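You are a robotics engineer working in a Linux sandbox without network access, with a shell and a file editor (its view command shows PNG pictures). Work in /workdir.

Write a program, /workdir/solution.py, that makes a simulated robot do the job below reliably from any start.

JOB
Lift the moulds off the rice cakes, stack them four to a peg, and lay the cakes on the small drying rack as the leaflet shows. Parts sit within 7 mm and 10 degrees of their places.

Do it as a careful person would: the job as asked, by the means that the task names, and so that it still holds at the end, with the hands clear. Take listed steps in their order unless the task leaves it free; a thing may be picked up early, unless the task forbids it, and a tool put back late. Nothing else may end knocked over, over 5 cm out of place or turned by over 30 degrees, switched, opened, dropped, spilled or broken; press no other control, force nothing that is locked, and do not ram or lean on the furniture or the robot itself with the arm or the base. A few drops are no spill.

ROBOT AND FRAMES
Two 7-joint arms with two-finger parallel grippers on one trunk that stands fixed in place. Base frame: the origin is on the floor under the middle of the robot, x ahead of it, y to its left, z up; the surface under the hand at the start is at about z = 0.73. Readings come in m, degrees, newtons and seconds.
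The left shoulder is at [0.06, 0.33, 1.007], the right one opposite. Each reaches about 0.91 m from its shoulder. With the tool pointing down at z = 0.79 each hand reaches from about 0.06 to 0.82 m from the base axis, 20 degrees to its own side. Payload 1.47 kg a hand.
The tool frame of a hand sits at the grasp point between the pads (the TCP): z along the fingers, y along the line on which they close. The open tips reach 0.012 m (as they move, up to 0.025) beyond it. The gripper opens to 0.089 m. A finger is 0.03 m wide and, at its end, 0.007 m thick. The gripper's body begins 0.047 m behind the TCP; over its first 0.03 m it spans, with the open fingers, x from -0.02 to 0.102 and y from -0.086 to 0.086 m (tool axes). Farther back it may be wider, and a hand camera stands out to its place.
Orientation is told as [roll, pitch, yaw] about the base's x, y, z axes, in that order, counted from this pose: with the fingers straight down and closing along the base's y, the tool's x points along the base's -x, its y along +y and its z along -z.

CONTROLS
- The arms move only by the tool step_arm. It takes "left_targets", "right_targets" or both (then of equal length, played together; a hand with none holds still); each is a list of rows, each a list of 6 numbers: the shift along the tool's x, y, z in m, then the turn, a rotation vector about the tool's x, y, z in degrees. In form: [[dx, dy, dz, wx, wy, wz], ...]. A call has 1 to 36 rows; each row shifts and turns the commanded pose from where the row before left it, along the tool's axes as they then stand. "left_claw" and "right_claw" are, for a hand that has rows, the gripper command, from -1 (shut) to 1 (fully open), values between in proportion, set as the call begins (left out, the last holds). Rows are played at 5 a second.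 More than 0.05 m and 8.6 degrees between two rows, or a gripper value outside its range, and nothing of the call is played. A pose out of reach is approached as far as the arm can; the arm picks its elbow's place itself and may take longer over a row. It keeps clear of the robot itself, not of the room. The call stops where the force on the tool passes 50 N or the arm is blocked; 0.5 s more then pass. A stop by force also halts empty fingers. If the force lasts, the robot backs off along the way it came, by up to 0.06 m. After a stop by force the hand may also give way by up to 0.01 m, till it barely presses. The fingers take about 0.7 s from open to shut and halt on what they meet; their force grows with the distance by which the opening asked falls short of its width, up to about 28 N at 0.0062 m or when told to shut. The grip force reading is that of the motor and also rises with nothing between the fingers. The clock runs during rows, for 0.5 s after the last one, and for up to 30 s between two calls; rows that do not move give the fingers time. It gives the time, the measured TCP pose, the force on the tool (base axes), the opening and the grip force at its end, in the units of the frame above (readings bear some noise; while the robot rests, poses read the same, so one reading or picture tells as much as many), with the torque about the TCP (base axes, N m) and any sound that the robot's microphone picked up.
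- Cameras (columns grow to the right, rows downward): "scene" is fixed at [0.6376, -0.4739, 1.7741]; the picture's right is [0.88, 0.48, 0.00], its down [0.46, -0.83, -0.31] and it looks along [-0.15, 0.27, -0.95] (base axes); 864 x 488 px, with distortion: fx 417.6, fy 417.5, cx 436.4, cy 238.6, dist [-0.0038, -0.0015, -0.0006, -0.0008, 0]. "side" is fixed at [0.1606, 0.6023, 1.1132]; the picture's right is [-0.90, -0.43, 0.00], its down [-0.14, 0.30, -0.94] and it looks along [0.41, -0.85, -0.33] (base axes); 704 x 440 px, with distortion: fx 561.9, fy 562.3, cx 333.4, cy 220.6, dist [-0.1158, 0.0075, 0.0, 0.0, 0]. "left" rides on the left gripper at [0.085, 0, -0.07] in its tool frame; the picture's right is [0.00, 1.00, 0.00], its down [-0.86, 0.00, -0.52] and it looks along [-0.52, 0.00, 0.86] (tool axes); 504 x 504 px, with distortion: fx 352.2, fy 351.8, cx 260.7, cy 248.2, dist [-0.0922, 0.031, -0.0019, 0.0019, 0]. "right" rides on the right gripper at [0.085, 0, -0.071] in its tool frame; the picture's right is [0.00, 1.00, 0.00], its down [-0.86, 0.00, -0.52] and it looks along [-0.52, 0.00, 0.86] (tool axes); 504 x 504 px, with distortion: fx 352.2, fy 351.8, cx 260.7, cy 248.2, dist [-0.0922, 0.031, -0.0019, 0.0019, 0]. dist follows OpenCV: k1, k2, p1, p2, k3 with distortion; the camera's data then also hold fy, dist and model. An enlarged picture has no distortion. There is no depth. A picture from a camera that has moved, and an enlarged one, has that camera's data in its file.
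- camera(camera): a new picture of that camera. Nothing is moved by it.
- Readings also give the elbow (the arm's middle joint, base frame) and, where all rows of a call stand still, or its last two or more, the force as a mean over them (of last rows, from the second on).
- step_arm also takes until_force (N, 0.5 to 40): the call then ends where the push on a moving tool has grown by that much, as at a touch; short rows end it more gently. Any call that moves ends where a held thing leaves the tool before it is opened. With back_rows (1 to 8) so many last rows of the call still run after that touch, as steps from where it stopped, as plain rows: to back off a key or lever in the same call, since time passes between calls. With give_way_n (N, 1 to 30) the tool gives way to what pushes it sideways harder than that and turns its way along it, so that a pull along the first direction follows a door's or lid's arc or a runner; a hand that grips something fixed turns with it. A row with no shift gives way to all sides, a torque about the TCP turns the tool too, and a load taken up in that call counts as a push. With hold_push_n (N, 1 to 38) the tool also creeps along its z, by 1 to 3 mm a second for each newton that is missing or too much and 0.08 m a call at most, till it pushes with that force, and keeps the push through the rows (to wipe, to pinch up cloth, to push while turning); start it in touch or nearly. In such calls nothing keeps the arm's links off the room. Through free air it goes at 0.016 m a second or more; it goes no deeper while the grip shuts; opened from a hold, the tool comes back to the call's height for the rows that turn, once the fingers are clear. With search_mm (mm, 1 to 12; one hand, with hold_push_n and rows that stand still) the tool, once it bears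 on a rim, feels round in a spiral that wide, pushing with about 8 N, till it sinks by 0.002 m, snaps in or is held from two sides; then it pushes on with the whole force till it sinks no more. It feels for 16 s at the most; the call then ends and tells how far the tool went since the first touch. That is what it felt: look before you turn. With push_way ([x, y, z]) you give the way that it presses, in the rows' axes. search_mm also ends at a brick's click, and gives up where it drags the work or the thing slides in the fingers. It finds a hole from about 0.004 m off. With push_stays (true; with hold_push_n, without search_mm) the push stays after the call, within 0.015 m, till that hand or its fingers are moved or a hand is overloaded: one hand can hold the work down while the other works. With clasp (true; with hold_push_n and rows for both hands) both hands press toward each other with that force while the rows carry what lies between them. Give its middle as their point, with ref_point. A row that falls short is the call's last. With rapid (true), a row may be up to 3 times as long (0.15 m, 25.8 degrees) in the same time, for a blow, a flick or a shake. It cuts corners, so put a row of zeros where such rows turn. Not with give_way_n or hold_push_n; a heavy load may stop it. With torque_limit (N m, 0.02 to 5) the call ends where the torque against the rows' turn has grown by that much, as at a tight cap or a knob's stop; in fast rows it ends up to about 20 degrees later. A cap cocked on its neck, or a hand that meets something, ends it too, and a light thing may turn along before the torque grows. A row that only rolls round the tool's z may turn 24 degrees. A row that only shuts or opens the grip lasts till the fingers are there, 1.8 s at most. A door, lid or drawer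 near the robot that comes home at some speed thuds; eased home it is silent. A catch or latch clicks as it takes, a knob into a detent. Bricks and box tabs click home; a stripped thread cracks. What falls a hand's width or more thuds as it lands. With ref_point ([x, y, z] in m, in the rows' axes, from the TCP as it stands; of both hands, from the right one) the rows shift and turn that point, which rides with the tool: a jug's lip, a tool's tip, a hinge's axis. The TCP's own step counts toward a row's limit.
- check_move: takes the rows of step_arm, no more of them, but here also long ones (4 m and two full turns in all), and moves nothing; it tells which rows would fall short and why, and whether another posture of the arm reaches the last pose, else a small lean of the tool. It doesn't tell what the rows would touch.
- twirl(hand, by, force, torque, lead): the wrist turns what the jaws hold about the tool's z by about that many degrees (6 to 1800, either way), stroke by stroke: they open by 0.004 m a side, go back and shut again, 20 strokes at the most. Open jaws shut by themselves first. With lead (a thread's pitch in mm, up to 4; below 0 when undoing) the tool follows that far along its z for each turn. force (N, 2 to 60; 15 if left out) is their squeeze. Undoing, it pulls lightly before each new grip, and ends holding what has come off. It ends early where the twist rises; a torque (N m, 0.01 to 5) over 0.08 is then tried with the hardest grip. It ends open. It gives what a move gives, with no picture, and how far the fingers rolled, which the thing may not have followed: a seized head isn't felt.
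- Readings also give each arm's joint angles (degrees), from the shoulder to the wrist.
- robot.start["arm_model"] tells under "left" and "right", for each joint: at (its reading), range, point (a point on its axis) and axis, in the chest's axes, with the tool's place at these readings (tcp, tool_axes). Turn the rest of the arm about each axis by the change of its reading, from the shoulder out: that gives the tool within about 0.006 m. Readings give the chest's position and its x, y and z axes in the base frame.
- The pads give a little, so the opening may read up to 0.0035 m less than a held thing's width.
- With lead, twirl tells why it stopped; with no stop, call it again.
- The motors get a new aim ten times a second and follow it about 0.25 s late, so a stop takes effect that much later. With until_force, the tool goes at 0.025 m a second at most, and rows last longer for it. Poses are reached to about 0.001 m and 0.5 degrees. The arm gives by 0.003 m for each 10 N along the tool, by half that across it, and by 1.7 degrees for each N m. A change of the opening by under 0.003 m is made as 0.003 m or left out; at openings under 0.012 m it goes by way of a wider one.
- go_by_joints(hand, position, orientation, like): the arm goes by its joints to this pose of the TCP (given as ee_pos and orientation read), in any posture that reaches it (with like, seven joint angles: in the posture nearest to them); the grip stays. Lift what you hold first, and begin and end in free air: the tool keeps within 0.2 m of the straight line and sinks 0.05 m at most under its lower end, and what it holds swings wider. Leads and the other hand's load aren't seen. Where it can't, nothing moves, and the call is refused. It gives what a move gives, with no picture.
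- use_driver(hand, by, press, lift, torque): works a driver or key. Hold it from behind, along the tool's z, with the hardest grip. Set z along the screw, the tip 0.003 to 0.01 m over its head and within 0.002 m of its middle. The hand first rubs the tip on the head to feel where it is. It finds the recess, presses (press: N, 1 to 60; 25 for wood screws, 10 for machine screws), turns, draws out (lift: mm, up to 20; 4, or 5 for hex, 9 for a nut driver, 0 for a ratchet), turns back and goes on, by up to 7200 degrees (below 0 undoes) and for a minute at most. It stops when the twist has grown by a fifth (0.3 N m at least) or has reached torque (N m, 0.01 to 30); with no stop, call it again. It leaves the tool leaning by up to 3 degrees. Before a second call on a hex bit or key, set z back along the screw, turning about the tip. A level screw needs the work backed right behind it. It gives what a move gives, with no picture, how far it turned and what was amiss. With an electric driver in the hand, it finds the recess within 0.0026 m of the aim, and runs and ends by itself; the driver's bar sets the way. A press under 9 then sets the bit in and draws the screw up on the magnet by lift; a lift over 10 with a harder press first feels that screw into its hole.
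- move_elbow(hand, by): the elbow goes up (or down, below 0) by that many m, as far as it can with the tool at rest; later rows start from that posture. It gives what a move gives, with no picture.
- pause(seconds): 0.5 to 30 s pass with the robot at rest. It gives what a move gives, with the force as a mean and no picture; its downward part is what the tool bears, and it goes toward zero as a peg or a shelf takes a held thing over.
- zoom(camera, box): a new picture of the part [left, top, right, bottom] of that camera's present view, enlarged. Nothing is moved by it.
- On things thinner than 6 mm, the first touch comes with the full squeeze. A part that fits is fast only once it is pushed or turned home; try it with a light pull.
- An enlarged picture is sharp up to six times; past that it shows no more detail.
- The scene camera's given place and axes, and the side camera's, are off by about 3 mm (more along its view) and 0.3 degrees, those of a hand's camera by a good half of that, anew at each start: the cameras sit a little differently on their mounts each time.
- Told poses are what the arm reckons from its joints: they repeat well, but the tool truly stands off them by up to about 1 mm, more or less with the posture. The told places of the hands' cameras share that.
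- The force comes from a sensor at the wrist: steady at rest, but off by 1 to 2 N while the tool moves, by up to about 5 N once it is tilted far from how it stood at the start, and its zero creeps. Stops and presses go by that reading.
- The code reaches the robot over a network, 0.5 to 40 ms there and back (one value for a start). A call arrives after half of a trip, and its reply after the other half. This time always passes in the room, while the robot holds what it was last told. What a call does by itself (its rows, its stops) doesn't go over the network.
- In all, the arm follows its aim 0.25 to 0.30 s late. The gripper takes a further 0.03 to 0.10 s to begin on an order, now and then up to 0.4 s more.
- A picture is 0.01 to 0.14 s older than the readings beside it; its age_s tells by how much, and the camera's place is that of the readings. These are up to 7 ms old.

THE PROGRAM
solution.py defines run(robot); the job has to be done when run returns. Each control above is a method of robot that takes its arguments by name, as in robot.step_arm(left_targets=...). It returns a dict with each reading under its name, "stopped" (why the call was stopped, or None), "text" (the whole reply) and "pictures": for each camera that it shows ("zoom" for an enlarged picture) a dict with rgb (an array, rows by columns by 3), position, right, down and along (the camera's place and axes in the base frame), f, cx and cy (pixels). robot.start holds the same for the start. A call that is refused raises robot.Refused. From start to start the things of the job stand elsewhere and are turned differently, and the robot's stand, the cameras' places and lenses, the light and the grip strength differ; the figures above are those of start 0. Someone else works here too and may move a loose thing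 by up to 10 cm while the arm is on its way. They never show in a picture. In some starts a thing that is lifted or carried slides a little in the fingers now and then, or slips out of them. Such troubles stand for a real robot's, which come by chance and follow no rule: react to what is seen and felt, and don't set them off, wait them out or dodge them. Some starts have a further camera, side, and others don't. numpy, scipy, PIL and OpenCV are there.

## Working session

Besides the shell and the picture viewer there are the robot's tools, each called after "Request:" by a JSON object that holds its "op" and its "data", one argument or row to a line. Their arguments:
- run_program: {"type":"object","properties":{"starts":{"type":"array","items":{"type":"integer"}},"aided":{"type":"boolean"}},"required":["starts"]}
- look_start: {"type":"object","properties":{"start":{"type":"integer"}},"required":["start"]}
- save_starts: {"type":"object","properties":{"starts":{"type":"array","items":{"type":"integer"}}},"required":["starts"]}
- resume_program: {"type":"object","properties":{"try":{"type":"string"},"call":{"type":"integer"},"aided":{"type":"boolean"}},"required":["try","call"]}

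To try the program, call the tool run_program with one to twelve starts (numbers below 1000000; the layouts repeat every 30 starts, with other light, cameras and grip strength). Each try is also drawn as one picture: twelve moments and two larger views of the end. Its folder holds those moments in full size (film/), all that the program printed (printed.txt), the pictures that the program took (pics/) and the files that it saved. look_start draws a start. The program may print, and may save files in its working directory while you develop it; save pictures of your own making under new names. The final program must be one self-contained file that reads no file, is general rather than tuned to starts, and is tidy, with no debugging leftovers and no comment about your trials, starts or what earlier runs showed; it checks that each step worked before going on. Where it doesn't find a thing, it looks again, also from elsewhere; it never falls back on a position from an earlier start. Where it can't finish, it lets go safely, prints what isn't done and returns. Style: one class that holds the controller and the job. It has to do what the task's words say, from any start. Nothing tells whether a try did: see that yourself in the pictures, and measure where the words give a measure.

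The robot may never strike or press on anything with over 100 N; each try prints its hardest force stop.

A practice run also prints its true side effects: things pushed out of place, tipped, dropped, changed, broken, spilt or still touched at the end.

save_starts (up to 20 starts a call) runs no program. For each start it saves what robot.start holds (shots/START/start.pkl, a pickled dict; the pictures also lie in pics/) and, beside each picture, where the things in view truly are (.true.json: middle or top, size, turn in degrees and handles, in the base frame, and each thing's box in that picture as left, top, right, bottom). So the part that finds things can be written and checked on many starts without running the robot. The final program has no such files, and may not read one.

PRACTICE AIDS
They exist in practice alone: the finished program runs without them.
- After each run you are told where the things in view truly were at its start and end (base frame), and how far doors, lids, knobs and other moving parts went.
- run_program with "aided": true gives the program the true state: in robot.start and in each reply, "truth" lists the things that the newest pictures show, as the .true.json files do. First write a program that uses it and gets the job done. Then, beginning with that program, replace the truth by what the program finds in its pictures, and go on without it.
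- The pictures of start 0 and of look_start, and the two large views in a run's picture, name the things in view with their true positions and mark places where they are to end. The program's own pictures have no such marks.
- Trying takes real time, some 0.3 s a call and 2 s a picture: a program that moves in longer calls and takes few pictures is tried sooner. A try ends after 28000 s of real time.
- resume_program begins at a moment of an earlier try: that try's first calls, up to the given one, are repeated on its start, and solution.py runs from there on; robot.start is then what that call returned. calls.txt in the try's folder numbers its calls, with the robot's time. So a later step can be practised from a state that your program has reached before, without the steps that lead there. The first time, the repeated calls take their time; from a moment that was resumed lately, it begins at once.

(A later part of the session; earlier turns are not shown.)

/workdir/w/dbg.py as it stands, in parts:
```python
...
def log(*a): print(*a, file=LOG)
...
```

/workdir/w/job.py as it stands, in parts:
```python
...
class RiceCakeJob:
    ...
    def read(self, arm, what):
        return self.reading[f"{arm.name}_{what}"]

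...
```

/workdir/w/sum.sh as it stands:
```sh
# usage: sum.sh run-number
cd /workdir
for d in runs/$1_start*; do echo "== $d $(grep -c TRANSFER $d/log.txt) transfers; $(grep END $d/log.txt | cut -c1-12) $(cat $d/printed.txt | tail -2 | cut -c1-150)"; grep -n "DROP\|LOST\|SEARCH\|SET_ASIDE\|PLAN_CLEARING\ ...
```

View /tmp/a.png

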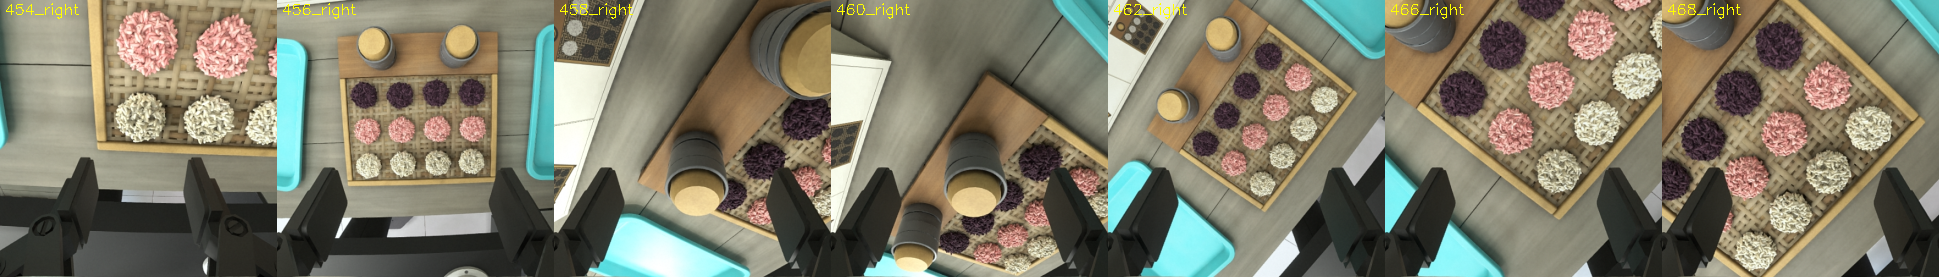

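Request:
{"op": "run_program", "data": {
  "starts": [105,109,110,111,112,113,114,115,116,117]
}}

```text
start 105: the program ran to its end; ended at 733 s after 421 calls; force stops 0; side effects: none; picture: runs/021_start105/film.png
truly, at the start (base frame, m): small drying rack middle [0.511, -0.244, 0.776], turned -88.0 degrees; white rice cake middle [0.457, 0.172, 0.742], turned -96.0 degrees; pink rice cake middle [0.448, 0.086, 0.742], turned -29.0 degrees; black rice cake middle [0.542, 0.163, 0.742], turned 38.0 degrees; deep ring mould middle [0.542, 0.163, 0.74], turned -96.0 degrees; white rice cake middle [0.534, 0.078, 0.742], turned 105.0 degrees; deep ring mould middle [0.534, 0.078, 0.74], turned -96.0 degrees; pink rice cake middle [0.628, 0.155, 0.742], turned 172.0 degrees; deep ring mould middle [0.628, 0.155, 0.74], turned -96.0 degrees; black rice cake middle [0.619, 0.069, 0.742], turned -121.0 degrees; deep ring mould middle [0.619, 0.069, 0.74], turned -96.0 degrees; pink rice cake middle [0.452, -0.528, 0.742], turned -49.0 degrees; white rice cake middle [0.45, -0.614, 0.742], turned 18.0 degrees; white rice cake middle [0.538, -0.53, 0.742], turned 85.0 degrees; deep ring mould middle [0.538, -0.53, 0.74], turned -91.0 degrees; black rice cake middle [0.536, -0.616, 0.742], turned 152.0 degrees
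truly, at the end (base frame, m): small drying rack middle [0.511, -0.244, 0.776], turned -88.0 degrees; white rice cake middle [0.413, -0.35, 0.753], turned -38.0 degrees; pink rice cake middle [0.476, -0.209, 0.753], turned -30.0 degrees; black rice cake middle [0.549, -0.348, 0.753], turned -2.0 degrees; deep ring mould middle [0.623, -0.312, 0.756], turned -102.0 degrees; white rice cake middle [0.406, -0.142, 0.753], turned 108.0 degrees; deep ring mould middle [0.623, -0.31, 0.801], turned -97.0 degrees; pink rice cake middle [0.474, -0.141, 0.753], turned 148.0 degrees; deep ring mould middle [0.619, -0.171, 0.756], turned -112.0 degrees; black rice cake middle [0.548, -0.278, 0.753], turned -105.0 degrees; deep ring mould middle [0.621, -0.171, 0.786], turned -93.0 degrees; pink rice cake middle [0.478, -0.279, 0.753], turned -45.0 degrees; white rice cake middle [0.407, -0.212, 0.753], turned 34.0 degrees; white rice cake middle [0.41, -0.281, 0.753], turned 62.0 degrees; deep ring mould middle [0.62, -0.171, 0.801], turned -90.0 degrees; black rice cake middle [0.543, -0.138, 0.753], turned 151.0 degrees
All moulds are stacked and all cakes laid out.

start 109: the program ran to its end; ended at 801 s after 474 calls; force stops 0; side effects: none; picture: runs/021_start109/film.png
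truly, at the start (base frame, m): small drying rack middle [0.404, -0.238, 0.776], turned -92.0 degrees; white rice cake middle [0.346, 0.114, 0.742], turned -93.0 degrees; pink rice cake middle [0.341, 0.028, 0.742], turned -26.0 degrees; black rice cake middle [0.432, 0.109, 0.742], turned 41.0 degrees; deep ring mould middle [0.432, 0.109, 0.74], turned -93.0 degrees; white rice cake middle [0.427, 0.023, 0.742], turned 108.0 degrees; deep ring mould middle [0.427, 0.023, 0.74], turned -93.0 degrees; pink rice cake middle [0.518, 0.104, 0.742], turned 175.0 degrees; deep ring mould middle [0.518, 0.104, 0.74], turned -93.0 degrees; black rice cake middle [0.513, 0.018, 0.742], turned -118.0 degrees; deep ring mould middle [0.513, 0.018, 0.74], turned -93.0 degrees; pink rice cake middle [0.317, -0.506, 0.742], turned -49.0 degrees; white rice cake middle [0.315, -0.592, 0.742], turned 18.0 degrees; white rice cake middle [0.403, -0.508, 0.742], turned 85.0 degrees; deep ring mould middle [0.403, -0.508, 0.74], turned -91.0 degrees; black rice cake middle [0.401, -0.594, 0.742], turned 152.0 degrees
truly, at the end (base frame, m): small drying rack middle [0.404, -0.238, 0.776], turned -92.0 degrees; white rice cake middle [0.305, -0.13, 0.753], turned -96.0 degrees; pink rice cake middle [0.368, -0.271, 0.753], turned -30.0 degrees; black rice cake middle [0.437, -0.272, 0.753], turned 14.0 degrees; deep ring mould middle [0.518, -0.173, 0.801], turned -93.0 degrees; white rice cake middle [0.3, -0.268, 0.753], turned 93.0 degrees; deep ring mould middle [0.512, -0.311, 0.786], turned -97.0 degrees; pink rice cake middle [0.372, -0.202, 0.753], turned 176.0 degrees; deep ring mould middle [0.512, -0.313, 0.771], turned -97.0 degrees; black rice cake middle [0.444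, -0.134, 0.753], turned -121.0 degrees; deep ring mould middle [0.518, -0.172, 0.756], turned -74.0 degrees; pink rice cake middle [0.373, -0.132, 0.753], turned -57.0 degrees; white rice cake middle [0.297, -0.337, 0.753], turned 17.0 degrees; white rice cake middle [0.302, -0.198, 0.753], turned 57.0 degrees; deep ring mould middle [0.512, -0.313, 0.801], turned -92.0 degrees; black rice cake middle [0.439, -0.203, 0.753], turned 119.0 degrees
All moulds are stacked and all cakes laid out.

start 110: the program ran to its end; ended at 739 s after 427 calls; force stops 0; side effects: none; picture: runs/021_start110/film.png
truly, at the start (base frame, m): small drying rack middle [0.446, -0.154, 0.776], turned 91.0 degrees; white rice cake middle [0.377, 0.237, 0.742], turned -95.0 degrees; pink rice cake middle [0.37, 0.151, 0.742], turned -28.0 degrees; black rice cake middle [0.463, 0.23, 0.742], turned 39.0 degrees; deep ring mould middle [0.463, 0.23, 0.74], turned -95.0 degrees; white rice cake middle [0.456, 0.144, 0.742], turned 106.0 degrees; deep ring mould middle [0.456, 0.144, 0.74], turned -95.0 degrees; pink rice cake middle [0.549, 0.223, 0.742], turned 173.0 degrees; deep ring mould middle [0.549, 0.223, 0.74], turned -95.0 degrees; black rice cake middle [0.542, 0.137, 0.742], turned -120.0 degrees; deep ring mould middle [0.542, 0.137, 0.74], turned -95.0 degrees; pink rice cake middle [0.382, -0.425, 0.742], turned -45.0 degrees; white rice cake middle [0.386, -0.511, 0.742], turned 22.0 degrees; white rice cake middle [0.468, -0.421, 0.742], turned 89.0 degrees; deep ring mould middle [0.468, -0.421, 0.74], turned -87.0 degrees; black rice cake middle [0.472, -0.507, 0.742], turned 156.0 degrees
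truly, at the end (base frame, m): small drying rack middle [0.446, -0.154, 0.776], turned 91.0 degrees; white rice cake middle [0.549, -0.048, 0.753], turned -101.0 degrees; pink rice cake middle [0.48, -0.119, 0.753], turned -29.0 degrees; black rice cake middle [0.411, -0.121, 0.753], turned 16.0 degrees; deep ring mould middle [0.336, -0.086, 0.801], turned -92.0 degrees; white rice cake middle [0.549, -0.117, 0.753], turned 140.0 degrees; deep ring mould middle [0.338, -0.225, 0.771], turned -94.0 degrees; pink rice cake middle [0.482, -0.188, 0.753], turned 173.0 degrees; deep ring mould middle [0.338, -0.226, 0.801], turned -93.0 degrees; black rice cake middle [0.413, -0.26, 0.753], turned -67.0 degrees; deep ring mould middle [0.338, -0.226, 0.756], turned -96.0 degrees; pink rice cake middle [0.479, -0.049, 0.753], turned -41.0 degrees; white rice cake middle [0.554, -0.258, 0.753], turned 22.0 degrees; white rice cake middle [0.551, -0.188, 0.753], turned 140.0 degrees; deep ring mould middle [0.335, -0.086, 0.786], turned -86.0 degrees; black rice cake middle [0.411, -0.05, 0.753], turned 99.0 degrees
All moulds are stacked and all cakes laid out.

start 111: the program ran to its end; ended at 767 s after 438 calls; force stops 0; side effects: none; picture: runs/021_start111/film.png
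truly, at the start (base frame, m): small drying rack middle [0.389, -0.22, 0.776], turned -175.0 degrees; white rice cake middle [0.426, 0.169, 0.742], turned -84.0 degrees; pink rice cake middle [0.435, 0.084, 0.742], turned -17.0 degrees; black rice cake middle [0.511, 0.179, 0.742], turned 50.0 degrees; deep ring mould middle [0.511, 0.179, 0.74], turned -84.0 degrees; white rice cake middle [0.52, 0.093, 0.742], turned 117.0 degrees; deep ring mould middle [0.52, 0.093, 0.74], turned -84.0 degrees; pink rice cake middle [0.597, 0.188, 0.742], turned -176.0 degrees; deep ring mould middle [0.597, 0.188, 0.74], turned -84.0 degrees; black rice cake middle [0.606, 0.102, 0.742], turned -109.0 degrees; deep ring mould middle [0.606, 0.102, 0.74], turned -84.0 degrees; pink rice cake middle [0.3, -0.492, 0.742], turned -48.0 degrees; white rice cake middle [0.3, -0.578, 0.742], turned 19.0 degrees; white rice cake middle [0.386, -0.492, 0.742], turned 86.0 degrees; deep ring mould middle [0.386, -0.492, 0.74], turned -90.0 degrees; black rice cake middle [0.386, -0.578, 0.742], turned 153.0 degrees
truly, at the end (base frame, m): small drying rack middle [0.39, -0.22, 0.776], turned -175.0 degrees; white rice cake middle [0.416, -0.116, 0.753], turned -103.0 degrees; pink rice cake middle [0.352, -0.189, 0.753], turned -16.0 degrees; black rice cake middle [0.499, -0.246, 0.753], turned 50.0 degrees; deep ring mould middle [0.33, -0.335, 0.771], turned -81.0 degrees; white rice cake middle [0.346, -0.121, 0.753], turned 112.0 degrees; deep ring mould middle [0.33, -0.336, 0.786], turned -83.0 degrees; pink rice cake middle [0.489, -0.178, 0.753], turned 180.0 degrees; deep ring mould middle [0.329, -0.336, 0.756], turned -85.0 degrees; black rice cake middle [0.289,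 -0.265, 0.753], turned -68.0 degrees; deep ring mould middle [0.47, -0.323, 0.786], turned -78.0 degrees; pink rice cake middle [0.283, -0.195, 0.753], turned -50.0 degrees; white rice cake middle [0.487, -0.107, 0.753], turned 30.0 degrees; white rice cake middle [0.277, -0.127, 0.753], turned 86.0 degrees; deep ring mould middle [0.331, -0.336, 0.801], turned -88.0 degrees; black rice cake middle [0.359, -0.259, 0.753], turned 151.0 degrees
All moulds are stacked and all cakes laid out.

start 112: the program ran to its end; ended at 748 s after 419 calls; force stops 0; side effects: none; picture: runs/021_start112/film.png
truly, at the start (base frame, m): small drying rack middle [0.444, -0.115, 0.776], turned -86.0 degrees; white rice cake middle [0.334, 0.265, 0.742], turned -82.0 degrees; pink rice cake middle [0.346, 0.179, 0.742], turned -15.0 degrees; black rice cake middle [0.42, 0.276, 0.742], turned 52.0 degrees; deep ring mould middle [0.42, 0.276, 0.74], turned -82.0 degrees; white rice cake middle [0.431, 0.191, 0.742], turned 119.0 degrees; deep ring mould middle [0.431, 0.191, 0.74], turned -82.0 degrees; pink rice cake middle [0.505, 0.288, 0.742], turned -174.0 degrees; deep ring mould middle [0.505, 0.288, 0.74], turned -82.0 degrees; black rice cake middle [0.517, 0.203, 0.742], turned -107.0 degrees; deep ring mould middle [0.517, 0.203, 0.74], turned -82.0 degrees; pink rice cake middle [0.32, -0.429, 0.742], turned -53.0 degrees; white rice cake middle [0.313, -0.515, 0.742], turned 14.0 degrees; white rice cake middle [0.406, -0.436, 0.742], turned 81.0 degrees; deep ring mould middle [0.406, -0.436, 0.74], turned -95.0 degrees; black rice cake middle [0.399, -0.522, 0.742], turned 148.0 degrees
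truly, at the end (base frame, m): small drying rack middle [0.444, -0.115, 0.776], turned -86.0 degrees; white rice cake middle [0.336, -0.016, 0.753], turned -83.0 degrees; pink rice cake middle [0.414, -0.152, 0.753], turned -11.0 degrees; black rice cake middle [0.473, -0.008, 0.753], turned 52.0 degrees; deep ring mould middle [0.56, -0.178, 0.801], turned -80.0 degrees; white rice cake middle [0.34, -0.086, 0.753], turned 150.0 degrees; deep ring mould middle [0.551, -0.038, 0.756], turned -45.0 degrees; pink rice cake middle [0.41, -0.083, 0.753], turned -174.0 degrees; deep ring mould middle [0.55, -0.038, 0.771], turned -91.0 degrees; black rice cake middle [0.476, -0.078, 0.753], turned -128.0 degrees; deep ring mould middle [0.558, -0.178, 0.756], turned -114.0 degrees; pink rice cake middle [0.418, -0.221, 0.753], turned -53.0 degrees; white rice cake middle [0.345, -0.157, 0.753], turned -1.0 degrees; white rice cake middle [0.349, -0.226, 0.753], turned 36.0 degrees; deep ring mould middle [0.559, -0.178, 0.786], turned -98.0 degrees; black rice cake middle [0.483, -0.148, 0.753], turned 112.0 degrees
All moulds are stacked and all cakes laid out.

start 113: the program ran to its end; ended at 760 s after 430 calls; force stops 0; side effects: none; picture: runs/021_start113/film.png
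truly, at the start (base frame, m): small drying rack middle [0.429, -0.163, 0.776], turned -93.0 degrees; white rice cake middle [0.31, 0.19, 0.742], turned -86.0 degrees; pink rice cake middle [0.315, 0.104, 0.742], turned -19.0 degrees; black rice cake middle [0.396, 0.196, 0.742], turned 48.0 degrees; deep ring mould middle [0.396, 0.196, 0.74], turned -86.0 degrees; white rice cake middle [0.401, 0.11, 0.742], turned 115.0 degrees; deep ring mould middle [0.401, 0.11, 0.74], turned -86.0 degrees; pink rice cake middle [0.482, 0.201, 0.742], turned -178.0 degrees; deep ring mould middle [0.482, 0.201, 0.74], turned -86.0 degrees; black rice cake middle [0.487, 0.115, 0.742], turned -111.0 degrees; deep ring mould middle [0.487, 0.115, 0.74], turned -86.0 degrees; pink rice cake middle [0.358, -0.438, 0.742], turned -57.0 degrees; white rice cake middle [0.345, -0.523, 0.742], turned 10.0 degrees; white rice cake middle [0.443, -0.452, 0.742], turned 77.0 degrees; deep ring mould middle [0.443, -0.452, 0.74], turned -99.0 degrees; black rice cake middle [0.43, -0.537, 0.742], turned 144.0 degrees
truly, at the end (base frame, m): small drying rack middle [0.429, -0.163, 0.776], turned -93.0 degrees; white rice cake middle [0.333, -0.053, 0.753], turned -44.0 degrees; pink rice cake middle [0.397, -0.128, 0.753], turned -21.0 degrees; black rice cake middle [0.47, -0.063, 0.753], turned 47.0 degrees; deep ring mould middle [0.534, -0.239, 0.771], turned -73.0 degrees; white rice cake middle [0.321, -0.263, 0.753], turned 104.0 degrees; deep ring mould middle [0.544, -0.099, 0.771], turned -68.0 degrees; pink rice cake middle [0.394, -0.198, 0.753], turned 179.0 degrees; deep ring mould middle [0.536, -0.24, 0.786], turned -90.0 degrees; black rice cake middle [0.462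, -0.201, 0.753], turned -100.0 degrees; deep ring mould middle [0.544, -0.099, 0.756], turned -78.0 degrees; pink rice cake middle [0.403, -0.058, 0.753], turned -36.0 degrees; white rice cake middle [0.329, -0.123, 0.753], turned -1.0 degrees; white rice cake middle [0.324, -0.194, 0.753], turned 54.0 degrees; deep ring mould middle [0.544, -0.1, 0.801], turned -101.0 degrees; black rice cake middle [0.459, -0.272, 0.753], turned 93.0 degrees
All moulds are stacked and all cakes laid out.

start 114: the program ran to its end; ended at 828 s after 461 calls; force stops 0; side effects: none; picture: runs/021_start114/film.png
truly, at the start (base frame, m): small drying rack middle [0.479, -0.206, 0.776], turned -87.0 degrees; white rice cake middle [0.406, 0.144, 0.742], turned -80.0 degrees; pink rice cake middle [0.421, 0.06, 0.742], turned -13.0 degrees; black rice cake middle [0.49, 0.16, 0.742], turned 54.0 degrees; deep ring mould middle [0.49, 0.16, 0.74], turned -80.0 degrees; white rice cake middle [0.506, 0.075, 0.742], turned 121.0 degrees; deep ring mould middle [0.506, 0.075, 0.74], turned -80.0 degrees; pink rice cake middle [0.575, 0.175, 0.742], turned -172.0 degrees; deep ring mould middle [0.575, 0.175, 0.74], turned -80.0 degrees; black rice cake middle [0.59, 0.09, 0.742], turned -105.0 degrees; deep ring mould middle [0.59, 0.09, 0.74], turned -80.0 degrees; pink rice cake middle [0.377, -0.511, 0.742], turned -53.0 degrees; white rice cake middle [0.368, -0.596, 0.742], turned 14.0 degrees; white rice cake middle [0.462, -0.519, 0.742], turned 81.0 degrees; deep ring mould middle [0.462, -0.519, 0.74], turned -95.0 degrees; black rice cake middle [0.454, -0.605, 0.742], turned 148.0 degrees
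truly, at the end (base frame, m): small drying rack middle [0.479, -0.206, 0.776], turned -87.0 degrees; white rice cake middle [0.377, -0.246, 0.753], turned -113.0 degrees; pink rice cake middle [0.45, -0.313, 0.753], turned -5.0 degrees; black rice cake middle [0.509, -0.1, 0.753], turned 56.0 degrees; deep ring mould middle [0.588, -0.131, 0.786], turned -78.0 degrees; white rice cake middle [0.371, -0.106, 0.753], turned 114.0 degrees; deep ring mould middle [0.593, -0.269, 0.786], turned -78.0 degrees; pink rice cake middle [0.441, -0.103, 0.753], turned -173.0 degrees; deep ring mould middle [0.593, -0.271, 0.756], turned -95.0 degrees; black rice cake middle [0.518, -0.31, 0.753], turned -75.0 degrees; deep ring mould middle [0.587, -0.132, 0.771], turned -82.0 degrees; pink rice cake middle [0.447, -0.242, 0.753], turned -57.0 degrees; white rice cake middle [0.381, -0.315, 0.753], turned -26.0 degrees; white rice cake middle [0.375, -0.176, 0.753], turned 57.0 degrees; deep ring mould middle [0.586, -0.132, 0.801], turned -94.0 degrees; black rice cake middle [0.512, -0.17, 0.753], turned 128.0 degrees
All moulds are stacked and all cakes laid out.

start 115: the program ran to its end; ended at 721 s after 419 calls; force stops 0; side effects: none; picture: runs/021_start115/film.png
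truly, at the start (base frame, m): small drying rack middle [0.407, -0.234, 0.776], turned 82.0 degrees; white rice cake middle [0.378, 0.149, 0.742], turned -79.0 degrees; pink rice cake middle [0.394, 0.064, 0.742], turned -12.0 degrees; black rice cake middle [0.462, 0.165, 0.742], turned 55.0 degrees; deep ring mould middle [0.462, 0.165, 0.74], turned -79.0 degrees; white rice cake middle [0.479, 0.081, 0.742], turned 122.0 degrees; deep ring mould middle [0.479, 0.081, 0.74], turned -79.0 degrees; pink rice cake middle [0.546, 0.182, 0.742], turned -171.0 degrees; deep ring mould middle [0.546, 0.182, 0.74], turned -79.0 degrees; black rice cake middle [0.563, 0.098, 0.742], turned -104.0 degrees; deep ring mould middle [0.563, 0.098, 0.74], turned -79.0 degrees; pink rice cake middle [0.31, -0.536, 0.742], turned -45.0 degrees; white rice cake middle [0.315, -0.622, 0.742], turned 22.0 degrees; white rice cake middle [0.396, -0.531, 0.742], turned 89.0 degrees; deep ring mould middle [0.396, -0.531, 0.74], turned -87.0 degrees; black rice cake middle [0.401, -0.617, 0.742], turned 156.0 degrees
truly, at the end (base frame, m): small drying rack middle [0.407, -0.234, 0.776], turned 82.0 degrees; white rice cake middle [0.506, -0.282, 0.753], turned -69.0 degrees; pink rice cake middle [0.447, -0.205, 0.753], turned -20.0 degrees; black rice cake middle [0.36, -0.332, 0.753], turned 71.0 degrees; deep ring mould middle [0.289, -0.287, 0.786], turned -82.0 degrees; white rice cake middle [0.526, -0.144, 0.753], turned 152.0 degrees; deep ring mould middle [0.289, -0.287, 0.771], turned -75.0 degrees; pink rice cake middle [0.457, -0.136, 0.753], turned -173.0 degrees; deep ring mould middle [0.309, -0.15, 0.756], turned -81.0 degrees; black rice cake middle [0.379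, -0.194, 0.753], turned -106.0 degrees; deep ring mould middle [0.308, -0.148, 0.771], turned -76.0 degrees; pink rice cake middle [0.439, -0.273, 0.753], turned -42.0 degrees; white rice cake middle [0.495, -0.351, 0.753], turned -37.0 degrees; white rice cake middle [0.517, -0.215, 0.753], turned 149.0 degrees; deep ring mould middle [0.289, -0.287, 0.756], turned -90.0 degrees; black rice cake middle [0.388, -0.125, 0.753], turned 86.0 degrees
All moulds are stacked and all cakes laid out.

start 116: the program ran to its end; ended at 732 s after 416 calls; force stops 0; side effects: none; picture: runs/021_start116/film.png
truly, at the start (base frame, m): small drying rack middle [0.464, -0.234, 0.776], turned -94.0 degrees; white rice cake middle [0.365, 0.159, 0.742], turned -87.0 degrees; pink rice cake middle [0.369, 0.073, 0.742], turned -20.0 degrees; black rice cake middle [0.451, 0.163, 0.742], turned 47.0 degrees; deep ring mould middle [0.451, 0.163, 0.74], turned -87.0 degrees; white rice cake middle [0.455, 0.077, 0.742], turned 114.0 degrees; deep ring mould middle [0.455, 0.077, 0.74], turned -87.0 degrees; pink rice cake middle [0.537, 0.167, 0.742], turned -179.0 degrees; deep ring mould middle [0.537, 0.167, 0.74], turned -87.0 degrees; black rice cake middle [0.541, 0.081, 0.742], turned -112.0 degrees; deep ring mould middle [0.541, 0.081, 0.74], turned -87.0 degrees; pink rice cake middle [0.339, -0.53, 0.742], turned -44.0 degrees; white rice cake middle [0.344, -0.615, 0.742], turned 23.0 degrees; white rice cake middle [0.424, -0.524, 0.742], turned 90.0 degrees; deep ring mould middle [0.424, -0.524, 0.74], turned -86.0 degrees; black rice cake middle [0.43, -0.61, 0.742], turned 157.0 degrees
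truly, at the end (base frame, m): small drying rack middle [0.465, -0.234, 0.776], turned -94.0 degrees; white rice cake middle [0.354, -0.332, 0.753], turned -86.0 degrees; pink rice cake middle [0.438, -0.127, 0.753], turned -14.0 degrees; black rice cake middle [0.507, -0.134, 0.753], turned -19.0 degrees; deep ring mould middle [0.57, -0.311, 0.786], turned -84.0 degrees; white rice cake middle [0.359, -0.264, 0.753], turned 80.0 degrees; deep ring mould middle [0.579, -0.171, 0.801], turned -86.0 degrees; pink rice cake middle [0.422, -0.336, 0.753], turned 163.0 degrees; deep ring mould middle [0.569, -0.311, 0.771], turned -94.0 degrees; black rice cake middle [0.489, -0.34, 0.753], turned -94.0 degrees; deep ring mould middle [0.58, -0.172, 0.756], turned -82.0 degrees; pink rice cake middle [0.428, -0.268, 0.753], turned -45.0 degrees; white rice cake middle [0.369, -0.123, 0.753], turned -34.0 degrees; white rice cake middle [0.365, -0.193, 0.753], turned 51.0 degrees; deep ring mould middle [0.569, -0.312, 0.801], turned -87.0 degrees; black rice cake middle [0.5, -0.204, 0.753], turned 171.0 degrees
All moulds are stacked and all cakes laid out.

start 117: the program ran to its end; ended at 802 s after 463 calls; force stops 0; side effects: none; picture: runs/021_start117/film.png
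truly, at the start (base frame, m): small drying rack middle [0.433, -0.264, 0.776], turned -95.0 degrees; white rice cake middle [0.356, 0.097, 0.742], turned -87.0 degrees; pink rice cake middle [0.361, 0.011, 0.742], turned -20.0 degrees; black rice cake middle [0.442, 0.101, 0.742], turned 47.0 degrees; deep ring mould middle [0.442, 0.101, 0.74], turned -87.0 degrees; white rice cake middle [0.447, 0.016, 0.742], turned 114.0 degrees; deep ring mould middle [0.447, 0.016, 0.74], turned -87.0 degrees; pink rice cake middle [0.528, 0.106, 0.742], turned -179.0 degrees; deep ring mould middle [0.528, 0.106, 0.74], turned -87.0 degrees; black rice cake middle [0.533, 0.02, 0.742], turned -112.0 degrees; deep ring mould middle [0.533, 0.02, 0.74], turned -87.0 degrees; pink rice cake middle [0.382, -0.596, 0.742], turned -49.0 degrees; white rice cake middle [0.381, -0.682, 0.742], turned 18.0 degrees; white rice cake middle [0.468, -0.597, 0.742], turned 85.0 degrees; deep ring mould middle [0.468, -0.597, 0.74], turned -91.0 degrees; black rice cake middle [0.467, -0.683, 0.742], turned 152.0 degrees
truly, at the end (base frame, m): small drying rack middle [0.433, -0.264, 0.776], turned -95.0 degrees; white rice cake middle [0.34, -0.151, 0.753], turned -94.0 degrees; pink rice cake middle [0.4, -0.227, 0.753], turned -21.0 degrees; black rice cake middle [0.458, -0.372, 0.753], turned 47.0 degrees; deep ring mould middle [0.549, -0.204, 0.756], turned -68.0 degrees; white rice cake middle [0.327, -0.291, 0.753], turned 137.0 degrees; deep ring mould middle [0.549, -0.204, 0.771], turned -69.0 degrees; pink rice cake middle [0.396, -0.296, 0.753], turned -179.0 degrees; deep ring mould middle [0.536, -0.344, 0.771], turned -109.0 degrees; black rice cake middle [0.476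, -0.163, 0.753], turned -173.0 degrees; deep ring mould middle [0.548, -0.203, 0.786], turned -109.0 degrees; pink rice cake middle [0.389, -0.366, 0.753], turned -60.0 degrees; white rice cake middle [0.322, -0.36, 0.753], turned -22.0 degrees; white rice cake middle [0.334, -0.221, 0.753], turned 49.0 degrees; deep ring mould middle [0.536, -0.344, 0.801], turned -89.0 degrees; black rice cake middle [0.47, -0.233, 0.753], turned 117.0 degrees
All moulds are stacked and all cakes laid out.
```

```bash
cd /workdir; sh w/sum.sh 021 8; for d in runs/021_start*; do python - $d <<'E'
import sys,numpy as np
L=open(sys.argv[1]+'/log.txt').read().splitlines(); E=eval([l for l in L if l.startswith('END')][0].split(' ',2)[2])
R=[l[14:40] for l in L if 'RESULT' in l and 'array' in l and np.linalg.norm(eval(l.split('array(')[1].split(')')[0]))>3.5]
print(sys.argv[1][-8:],'inspects',sum('INSPECT' in l for l in L),'end max %.1f'%max(np.hypot(*e[1]) for e in E),R)
E
done
```

```text
== runs/021_start105 20 transfers; END 733.3 [( All moulds are stacked and all cakes laid out.
== runs/021_start109 23 transfers; END 801.1 [( All moulds are stacked and all cakes laid out.
629:  approach -> False 
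630:  pick -> False 
631:SURVEY (array([0.346, 0.116]),)
== runs/021_start110 20 transfers; END 738.8 [( All moulds are stacked and all cakes laid out.
== runs/021_start111 21 transfers; END 767.0 [( All moulds are stacked and all cakes laid out.
402:    mv r 466.8 held thing
523:    mv l 606.4 held thing
525:LOST white
526:  pick -> False 
527:SURVEY (array([0.52 , 0.094]),)
605:    mv r 693.7 held thing
634:    mv r 727.3 held thing
== runs/021_start112 20 transfers; END 748.3 [( All moulds are stacked and all cakes laid out.
== runs/021_start113 21 transfers; END 759.9 [( All moulds are stacked and all cakes laid out.
427:  approach -> False 
428:  pick -> False 
429:SURVEY (array([0.315, 0.104]),)
== runs/021_start114 22 transfers; END 827.6 [( All moulds are stacked and all cakes laid out.
288:PLAN_CLEARING ('mould',)
306:SET_ASIDE ()
647:    mv r 754.7 held thing
== runs/021_start115 20 transfers; END 721.2 [( All moulds are stacked and all cakes laid out.
== runs/021_start116 20 transfers; END 731.9 [( All moulds are stacked and all cakes laid out.
== runs/021_start117 21 transfers; END 802.0 [( All moulds are stacked and all cakes laid out.
536:    mv r 622.4 held thing
596:    mv r 693.6 held thing
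625:    mv r 727.1 held thing
start105 inspects 1 end max 3.3 []
start109 inspects 2 end max 2.4 []
start110 inspects 1 end max 2.3 []
start111 inspects 1 end max 3.3 []
start112 inspects 1 end max 1.9 []
start113 inspects 1 end max 2.6 []
start114 inspects 1 end max 2.1 []
start115 inspects 1 end max 2.5 []
start116 inspects 1 end max 3.1 []
start117 inspects 1 end max 3.2 ['[array([0.3, 3.5])] true [']
```

```bash
cd /workdir; f(){ sed -n "$2p" runs/021_start$1/log.txt | grep -v "weave\|outline" | sed -e 's/J\[[^]]*\]//' | cut -c1-$3; echo; }; f 111 397,404 290; f 111 512,545 250; f 111 603,606 230; f 117 534,538 230; f 117 594,598 230; f 114 645,649 230; f 114 284,318 150
```

```text
  look 72 approach right
    mv r t=461.9 [  0.473  -0.577   0.787 269.046   0.   ] ok err[-0.2  0.  -2.6] F[-0.2, -0.5, -0.3] w0.0643 g0.0  {'guard': 3.0, 'step': 0.012}  
  look 73 approach right
    mv r t=464.8 [  0.473  -0.578   0.761 269.046   0.   ] ok err[ 0.3 -0.1 -2.1] F[0.2, -0.8, -0.2] w0.0643 g0.0  {'guard': 3.0, 'step': 0.004}  
  approach -> True 
    mv r t=466.8 [  0.473  -0.578   0.761 269.046   0.   ] SHORT err[ 0.3 -0.2 -2. ] F[-0.2, -0.7, 0.8] w0.0464 g7.6  {'opening': 0.043} stopped in row 3 (right hand): the held thing left the tool; the commanded pose is now the measured one 
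    jaws w0.0435 g3.1 F[0.3, -1.1, -0.2]
    mv r t=469.5 [  0.474  -0.578   0.785 269.      0.1  ] ok err[ 0.  -0.1  0.3] F[0.2, -0.8, -1.0] w0.0435 g2.3  {'step': 0.008}  

    parts + pink[ 0.49  -0.179] 
  RESULT seen [array([1.8, 0.6])] true []
TRANSFER white [0.522 0.093] off [ 0.   0.  16.1] left cost 0.3 pose [ 0.522  0.093  0.758 77.799  0.   ] slot [ 0.035 -0.104] t=590.4
    mv l t=593.9 [ 0.522  0.093  0.86  77.799  0.   ] ok err[-1.1  0.5 -0.7] F[0.0, -0.1, 0.1] w0.0637 g0.1  {'opening': 0.064}  
  look 96 approach left
    mv l t=598.5 [ 0.522  0.093  0.785 77.799  0.   ] ok err[-0.4 -0.1 -1.3] F[-0.1, -0.3, -0.1] w0.0637 g0.2  {'guard': 3.0, 'step': 0.012}  
  look 97 approach left
    mv l t=601.3 [ 0.521  0.094  0.759 77.799  0.   ] ok err[-0.5  0.1 -0.6] F[-0.2, -0.4, -0.1] w0.0637 g0.1  {'guard': 3.0, 'step': 0.004}  
  approach -> True 
    mv l t=602.9 [ 0.521  0.094  0.759 77.799  0.   ] ok err[-0.4  0.  -0.2] F[0.2, -0.4, 0.5] w0.044 g2.5  {'opening': 0.043}  
    jaws w0.044 g2.7 F[-0.1, -0.2, 0.9]
    mv l t=606.4 [ 0.521  0.094  0.785 77.799  0.   ] SHORT err[-0.7  0.3 -1.3] F[-0.2, -0.3, -0.3] w0.0429 g0.2  {'step': 0.008} stopped in row 6 (left hand): the held thing left the tool; the commanded pose is now the measured one 
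  look 98 check_load left
LOST white
  pick -> False 
SURVEY (array([0.52 , 0.094]),)
    mv l t=608.0 [ 0.52   0.095  0.86  77.7    0.1  ] ok err[-0.1  0.7 -0.1] F[-0.4, -0.3, 0.0] w0.0429 g0.0  {}  
  raise_elbow -> None 
    mv l t=610.9 [ 0.529  0.183  0.941 74.443 24.   ] ok err[ 0.2 -0.1  0.1] F[-0.6, 0.0, 0.4] w0.0888 g0.1  {'opening': 0.089}  
  look 99 look_over left
    parts + white[0.521 0.094] 
  survey_tray -> True 
  survey -> None 
  RESULT seen [] true []
TRANSFER white [0.521 0.094] off [ 0.   0.  16.1] left cost 0.2 pose [  0.521   0.094   0.758 100.352   0.   ] slot [ 0.035 -0.104] t=610.9
    mv l t=615.2 [  0.521   0.094   0.86  100.352   0.   ] ok err[ 0.1 -0.8  0.3] F[-0.2, 0.0, 0.3] w0.064 g0.1  {'opening': 0.064}  
  look 100 approach left
    mv l t=619.8 [  0.52    0.094   0.784 100.352   0.   ] ok err[-0.1 -0.1  0.1] F[-0.5, -0.7, 0.1] w0.064 g0.0  {'guard': 3.0, 'step': 0.012}  
  look 101 approach left
    mv l t=622.7 [  0.519   0.094   0.758 100.352   0.   ] ok err[ 0.  -0.3 -0.1] F[-0.1, -0.5, 0.0] w0.064 g0.0  {'guard': 3.0, 'step': 0.004}  
  approach -> True 

    mv r t=691.6 [  0.387  -0.492   0.757 273.691   0.   ] ok err[ 0.2 -0.1  0.3] F[-0.5, -1.0, -0.7] w0.0643 g0.1  {'guard': 3.0, 'step': 0.004}  
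  approach -> True 
    mv r t=693.7 [  0.387  -0.492   0.757 273.691   0.   ] SHORT err[-0.1 -0.  -0.2] F[-0.3, -0.8, -0.8] w0.0451 g4.8  {'opening': 0.043} stopped in row 3 (right hand): the held thing left the tool; the commanded pose is now the m
    jaws w0.044 g2.5 F[-0.2, -1.1, -0.3]

    mv r t=620.0 [  0.553  -0.684   0.758 241.426   0.   ] ok err[0.1 0.  0.2] F[0.2, 0.9, -1.1] w0.0644 g0.0  {'guard': 3.0, 'step': 0.004}  
  approach -> True 
    mv r t=622.4 [  0.553  -0.684   0.758 241.426   0.   ] SHORT err[-0.   0.2  0. ] F[-0.2, 1.0, -0.2] w0.0445 g4.2  {'opening': 0.043} stopped in row 3 (right hand): the held thing left the tool; the commanded pose is now the me
    jaws w0.044 g1.7 F[-0.1, 1.0, -0.4]
    mv r t=625.2 [  0.553  -0.684   0.784 241.5    -0.3  ] ok err[ 0.7  0.2 -0.3] F[-0.1, 1.1, -1.1] w0.0437 g1.9  {'step': 0.008}  

    mv r t=691.3 [  0.447   0.016   0.758 131.647   0.   ] ok err[-0.3 -0.4 -0.2] F[0.2, 1.3, -1.1] w0.0644 g0.0  {'guard': 3.0, 'step': 0.004}  
  approach -> True 
    mv r t=693.6 [  0.447   0.016   0.758 131.647   0.   ] SHORT err[-0.4 -0.4  0.3] F[0.4, 0.3, 1.3] w0.0456 g7.3  {'opening': 0.043} stopped in row 3 (right hand): the held thing left the tool; the commanded pose is now the meas
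    jaws w0.0437 g2.3 F[0.6, 1.1, -0.5]
    mv r t=696.4 [  0.446   0.015   0.785 131.5     0.   ] ok err[ 0.1 -0.5 -0.3] F[0.3, 1.2, -1.2] w0.0437 g1.8  {'step': 0.008}  

    mv r t=752.8 [  0.51    0.077   0.758 192.416   0.   ] ok err[-0.1  0.5  0.1] F[0.3, 0.7, 0.4] w0.0645 g0.0  {'guard': 3.0, 'step': 0.004}  
  approach -> True 
    mv r t=754.7 [  0.51    0.077   0.758 192.416   0.   ] SHORT err[-0.6  0.9 -0.2] F[-0.3, 0.9, 0.5] w0.0435 g5.3  {'opening': 0.043} stopped in row 3 (right hand): the held thing left the tool; the commanded pose is now the mea
    jaws w0.0432 g2.7 F[0.0, 0.4, 1.1]
    mv r t=757.5 [  0.509   0.078   0.784 192.4    -0.1  ] ok err[-0.5  0.1  0. ] F[0.2, 0.5, 0.2] w0.0432 g2.5  {'step': 0.008}  

  stack_in -> 3.007527208081341 
    parts + mould[ 0.598 -0.352]ASKEW(b18 s[0. 0.]) 
  count_moulds -> None [4, 3]
PLAN_CLEARING ('mould',)
  plan_clearing -> True 
TRANSFER mould [ 0.598 -0.352] ASKEW off [-0.1 -0.  17.7] right cost 5.6 pose [  0.597  -0.351   0.773 132.632   4.   ] slot None t=322.4
    mv r t=324.6 [  0.597  -0.351   0.86  132.632   4.   ] ok err[ 0.2 -0.1 -0.2] F[0.0, 0.1, 0.2] w0.0708 g0.0  {'opening': 0.071}  
  look 51 approach right
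    askew mould[ 0.598 -0.352]ASKEW(b18 s[0. 0.])
    mv r t=328.9 [  0.597  -0.351   0.799 132.632   4.   ] ok err[ 0.7 -0.   0.2] F[-0.5, 0.1, 0.5] w0.0708 g0.1  {'guard': 3.0, 'step': 0.012}  
  look 52 approach right
    askew mould[ 0.598 -0.352]ASKEW(b18 s[0. 0.])
    mv r t=332.1 [  0.596  -0.351   0.773 132.632   4.   ] ok err[ 0.7 -0.4  0.3] F[-0.3, 0.0, 0.5] w0.0708 g0.2  {'guard': 3.0, 'step': 0.004}  
  approach -> True 
    mv r t=333.4 [  0.596  -0.351   0.773 132.632   4.   ] ok err[ 0.7 -0.4  0.6] F[0.0, 0.0, 0.6] w0.0585 g16.7  {'opening': 0.054}  
    jaws w0.0585 g16.6 F[-0.2, 0.1, 0.3]
    mv r t=336.2 [  0.596  -0.351   0.799 132.632   4.   ] ok err[ 0.3 -0.4 -0.2] F[0.2, 0.4, 0.0] w0.0585 g16.7  {'step': 0.008}  
    mv r t=337.6 [  0.596  -0.351   0.86  132.632   4.   ] ok err[-0.4 -0.9 -0.1] F[0.1, 0.0, 0.1] w0.0585 g17.2  {}  
  look 53 check_load right
    in hand [-0.1 -0.  17.7  4. ] -> [ 0.5 -1.4 15.6  4.2]
  pick -> True 
SET_ASIDE ()
    mv r t=341.2 [  0.401  -0.129   0.86  135.362   4.186] ok err[ 0.3 -0.1  0.5] F[-0.3, 0.6, 0.4] w0.0585 g16.3  {'opening': None}  
  look 54 check_load right
    in hand [ 0.5 -1.4 15.6  4.2] -> [ 0.8 -1.3 15.9  3.9]
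    mv r t=349.1 [  0.401  -0.128   0.767 135.362   4.186] ok err[0.  0.4 2.1] F[-0.7, -0.3, 4.8] w0.0585 g16.6  {'guard': 6.0, 'step': 0.004}  
    mv r t=350.9 [  0.401  -0.128   0.767 135.362   4.186] ok err[-0.1  0.4  2.1] F[-0.2, 0.2, 0.3] w0.0657 g0.2  {'opening': 0.066}  
    jaws w0.0657 g0.1 F[0.0, 0.4, 0.0]
    mv r t=353.7 [  0.401  -0.128   0.793 135.362   4.186] ok err[0.1 0.4 0.5] F[0.1, 0.1, 0.0] w0.0657 g0.0  {'step': 0.008}  
    mv r t=355.1 [  0.401  -0.128   0.86  135.362   4.186] ok err[-0.2  0.1  0.7] F[-0.1, 0.0, 0.5] w0.0657 g0.1  {}  
  look 55 set_aside right
    parts + mould[ 0.402 -0.128] 
  set_aside -> None 
TRANSFER mould [ 0.402 -0.128] off [ 0.   0.  16.7] right cost 0.0 pose [  0.402  -0.128   0.768 135.535   0.   ] slot [0.07 0.11] t=355.1
```

```bash
cd /workdir; ls; ls tries 2>/dev/null | tail -15; wc -l w/job.py; cat w/mk.sh
```

```text
pics
runs
shots
solution.py
start0
w
1267 w/job.py
cd /workdir; cat w/job.py w/dbg.py > solution.py
```

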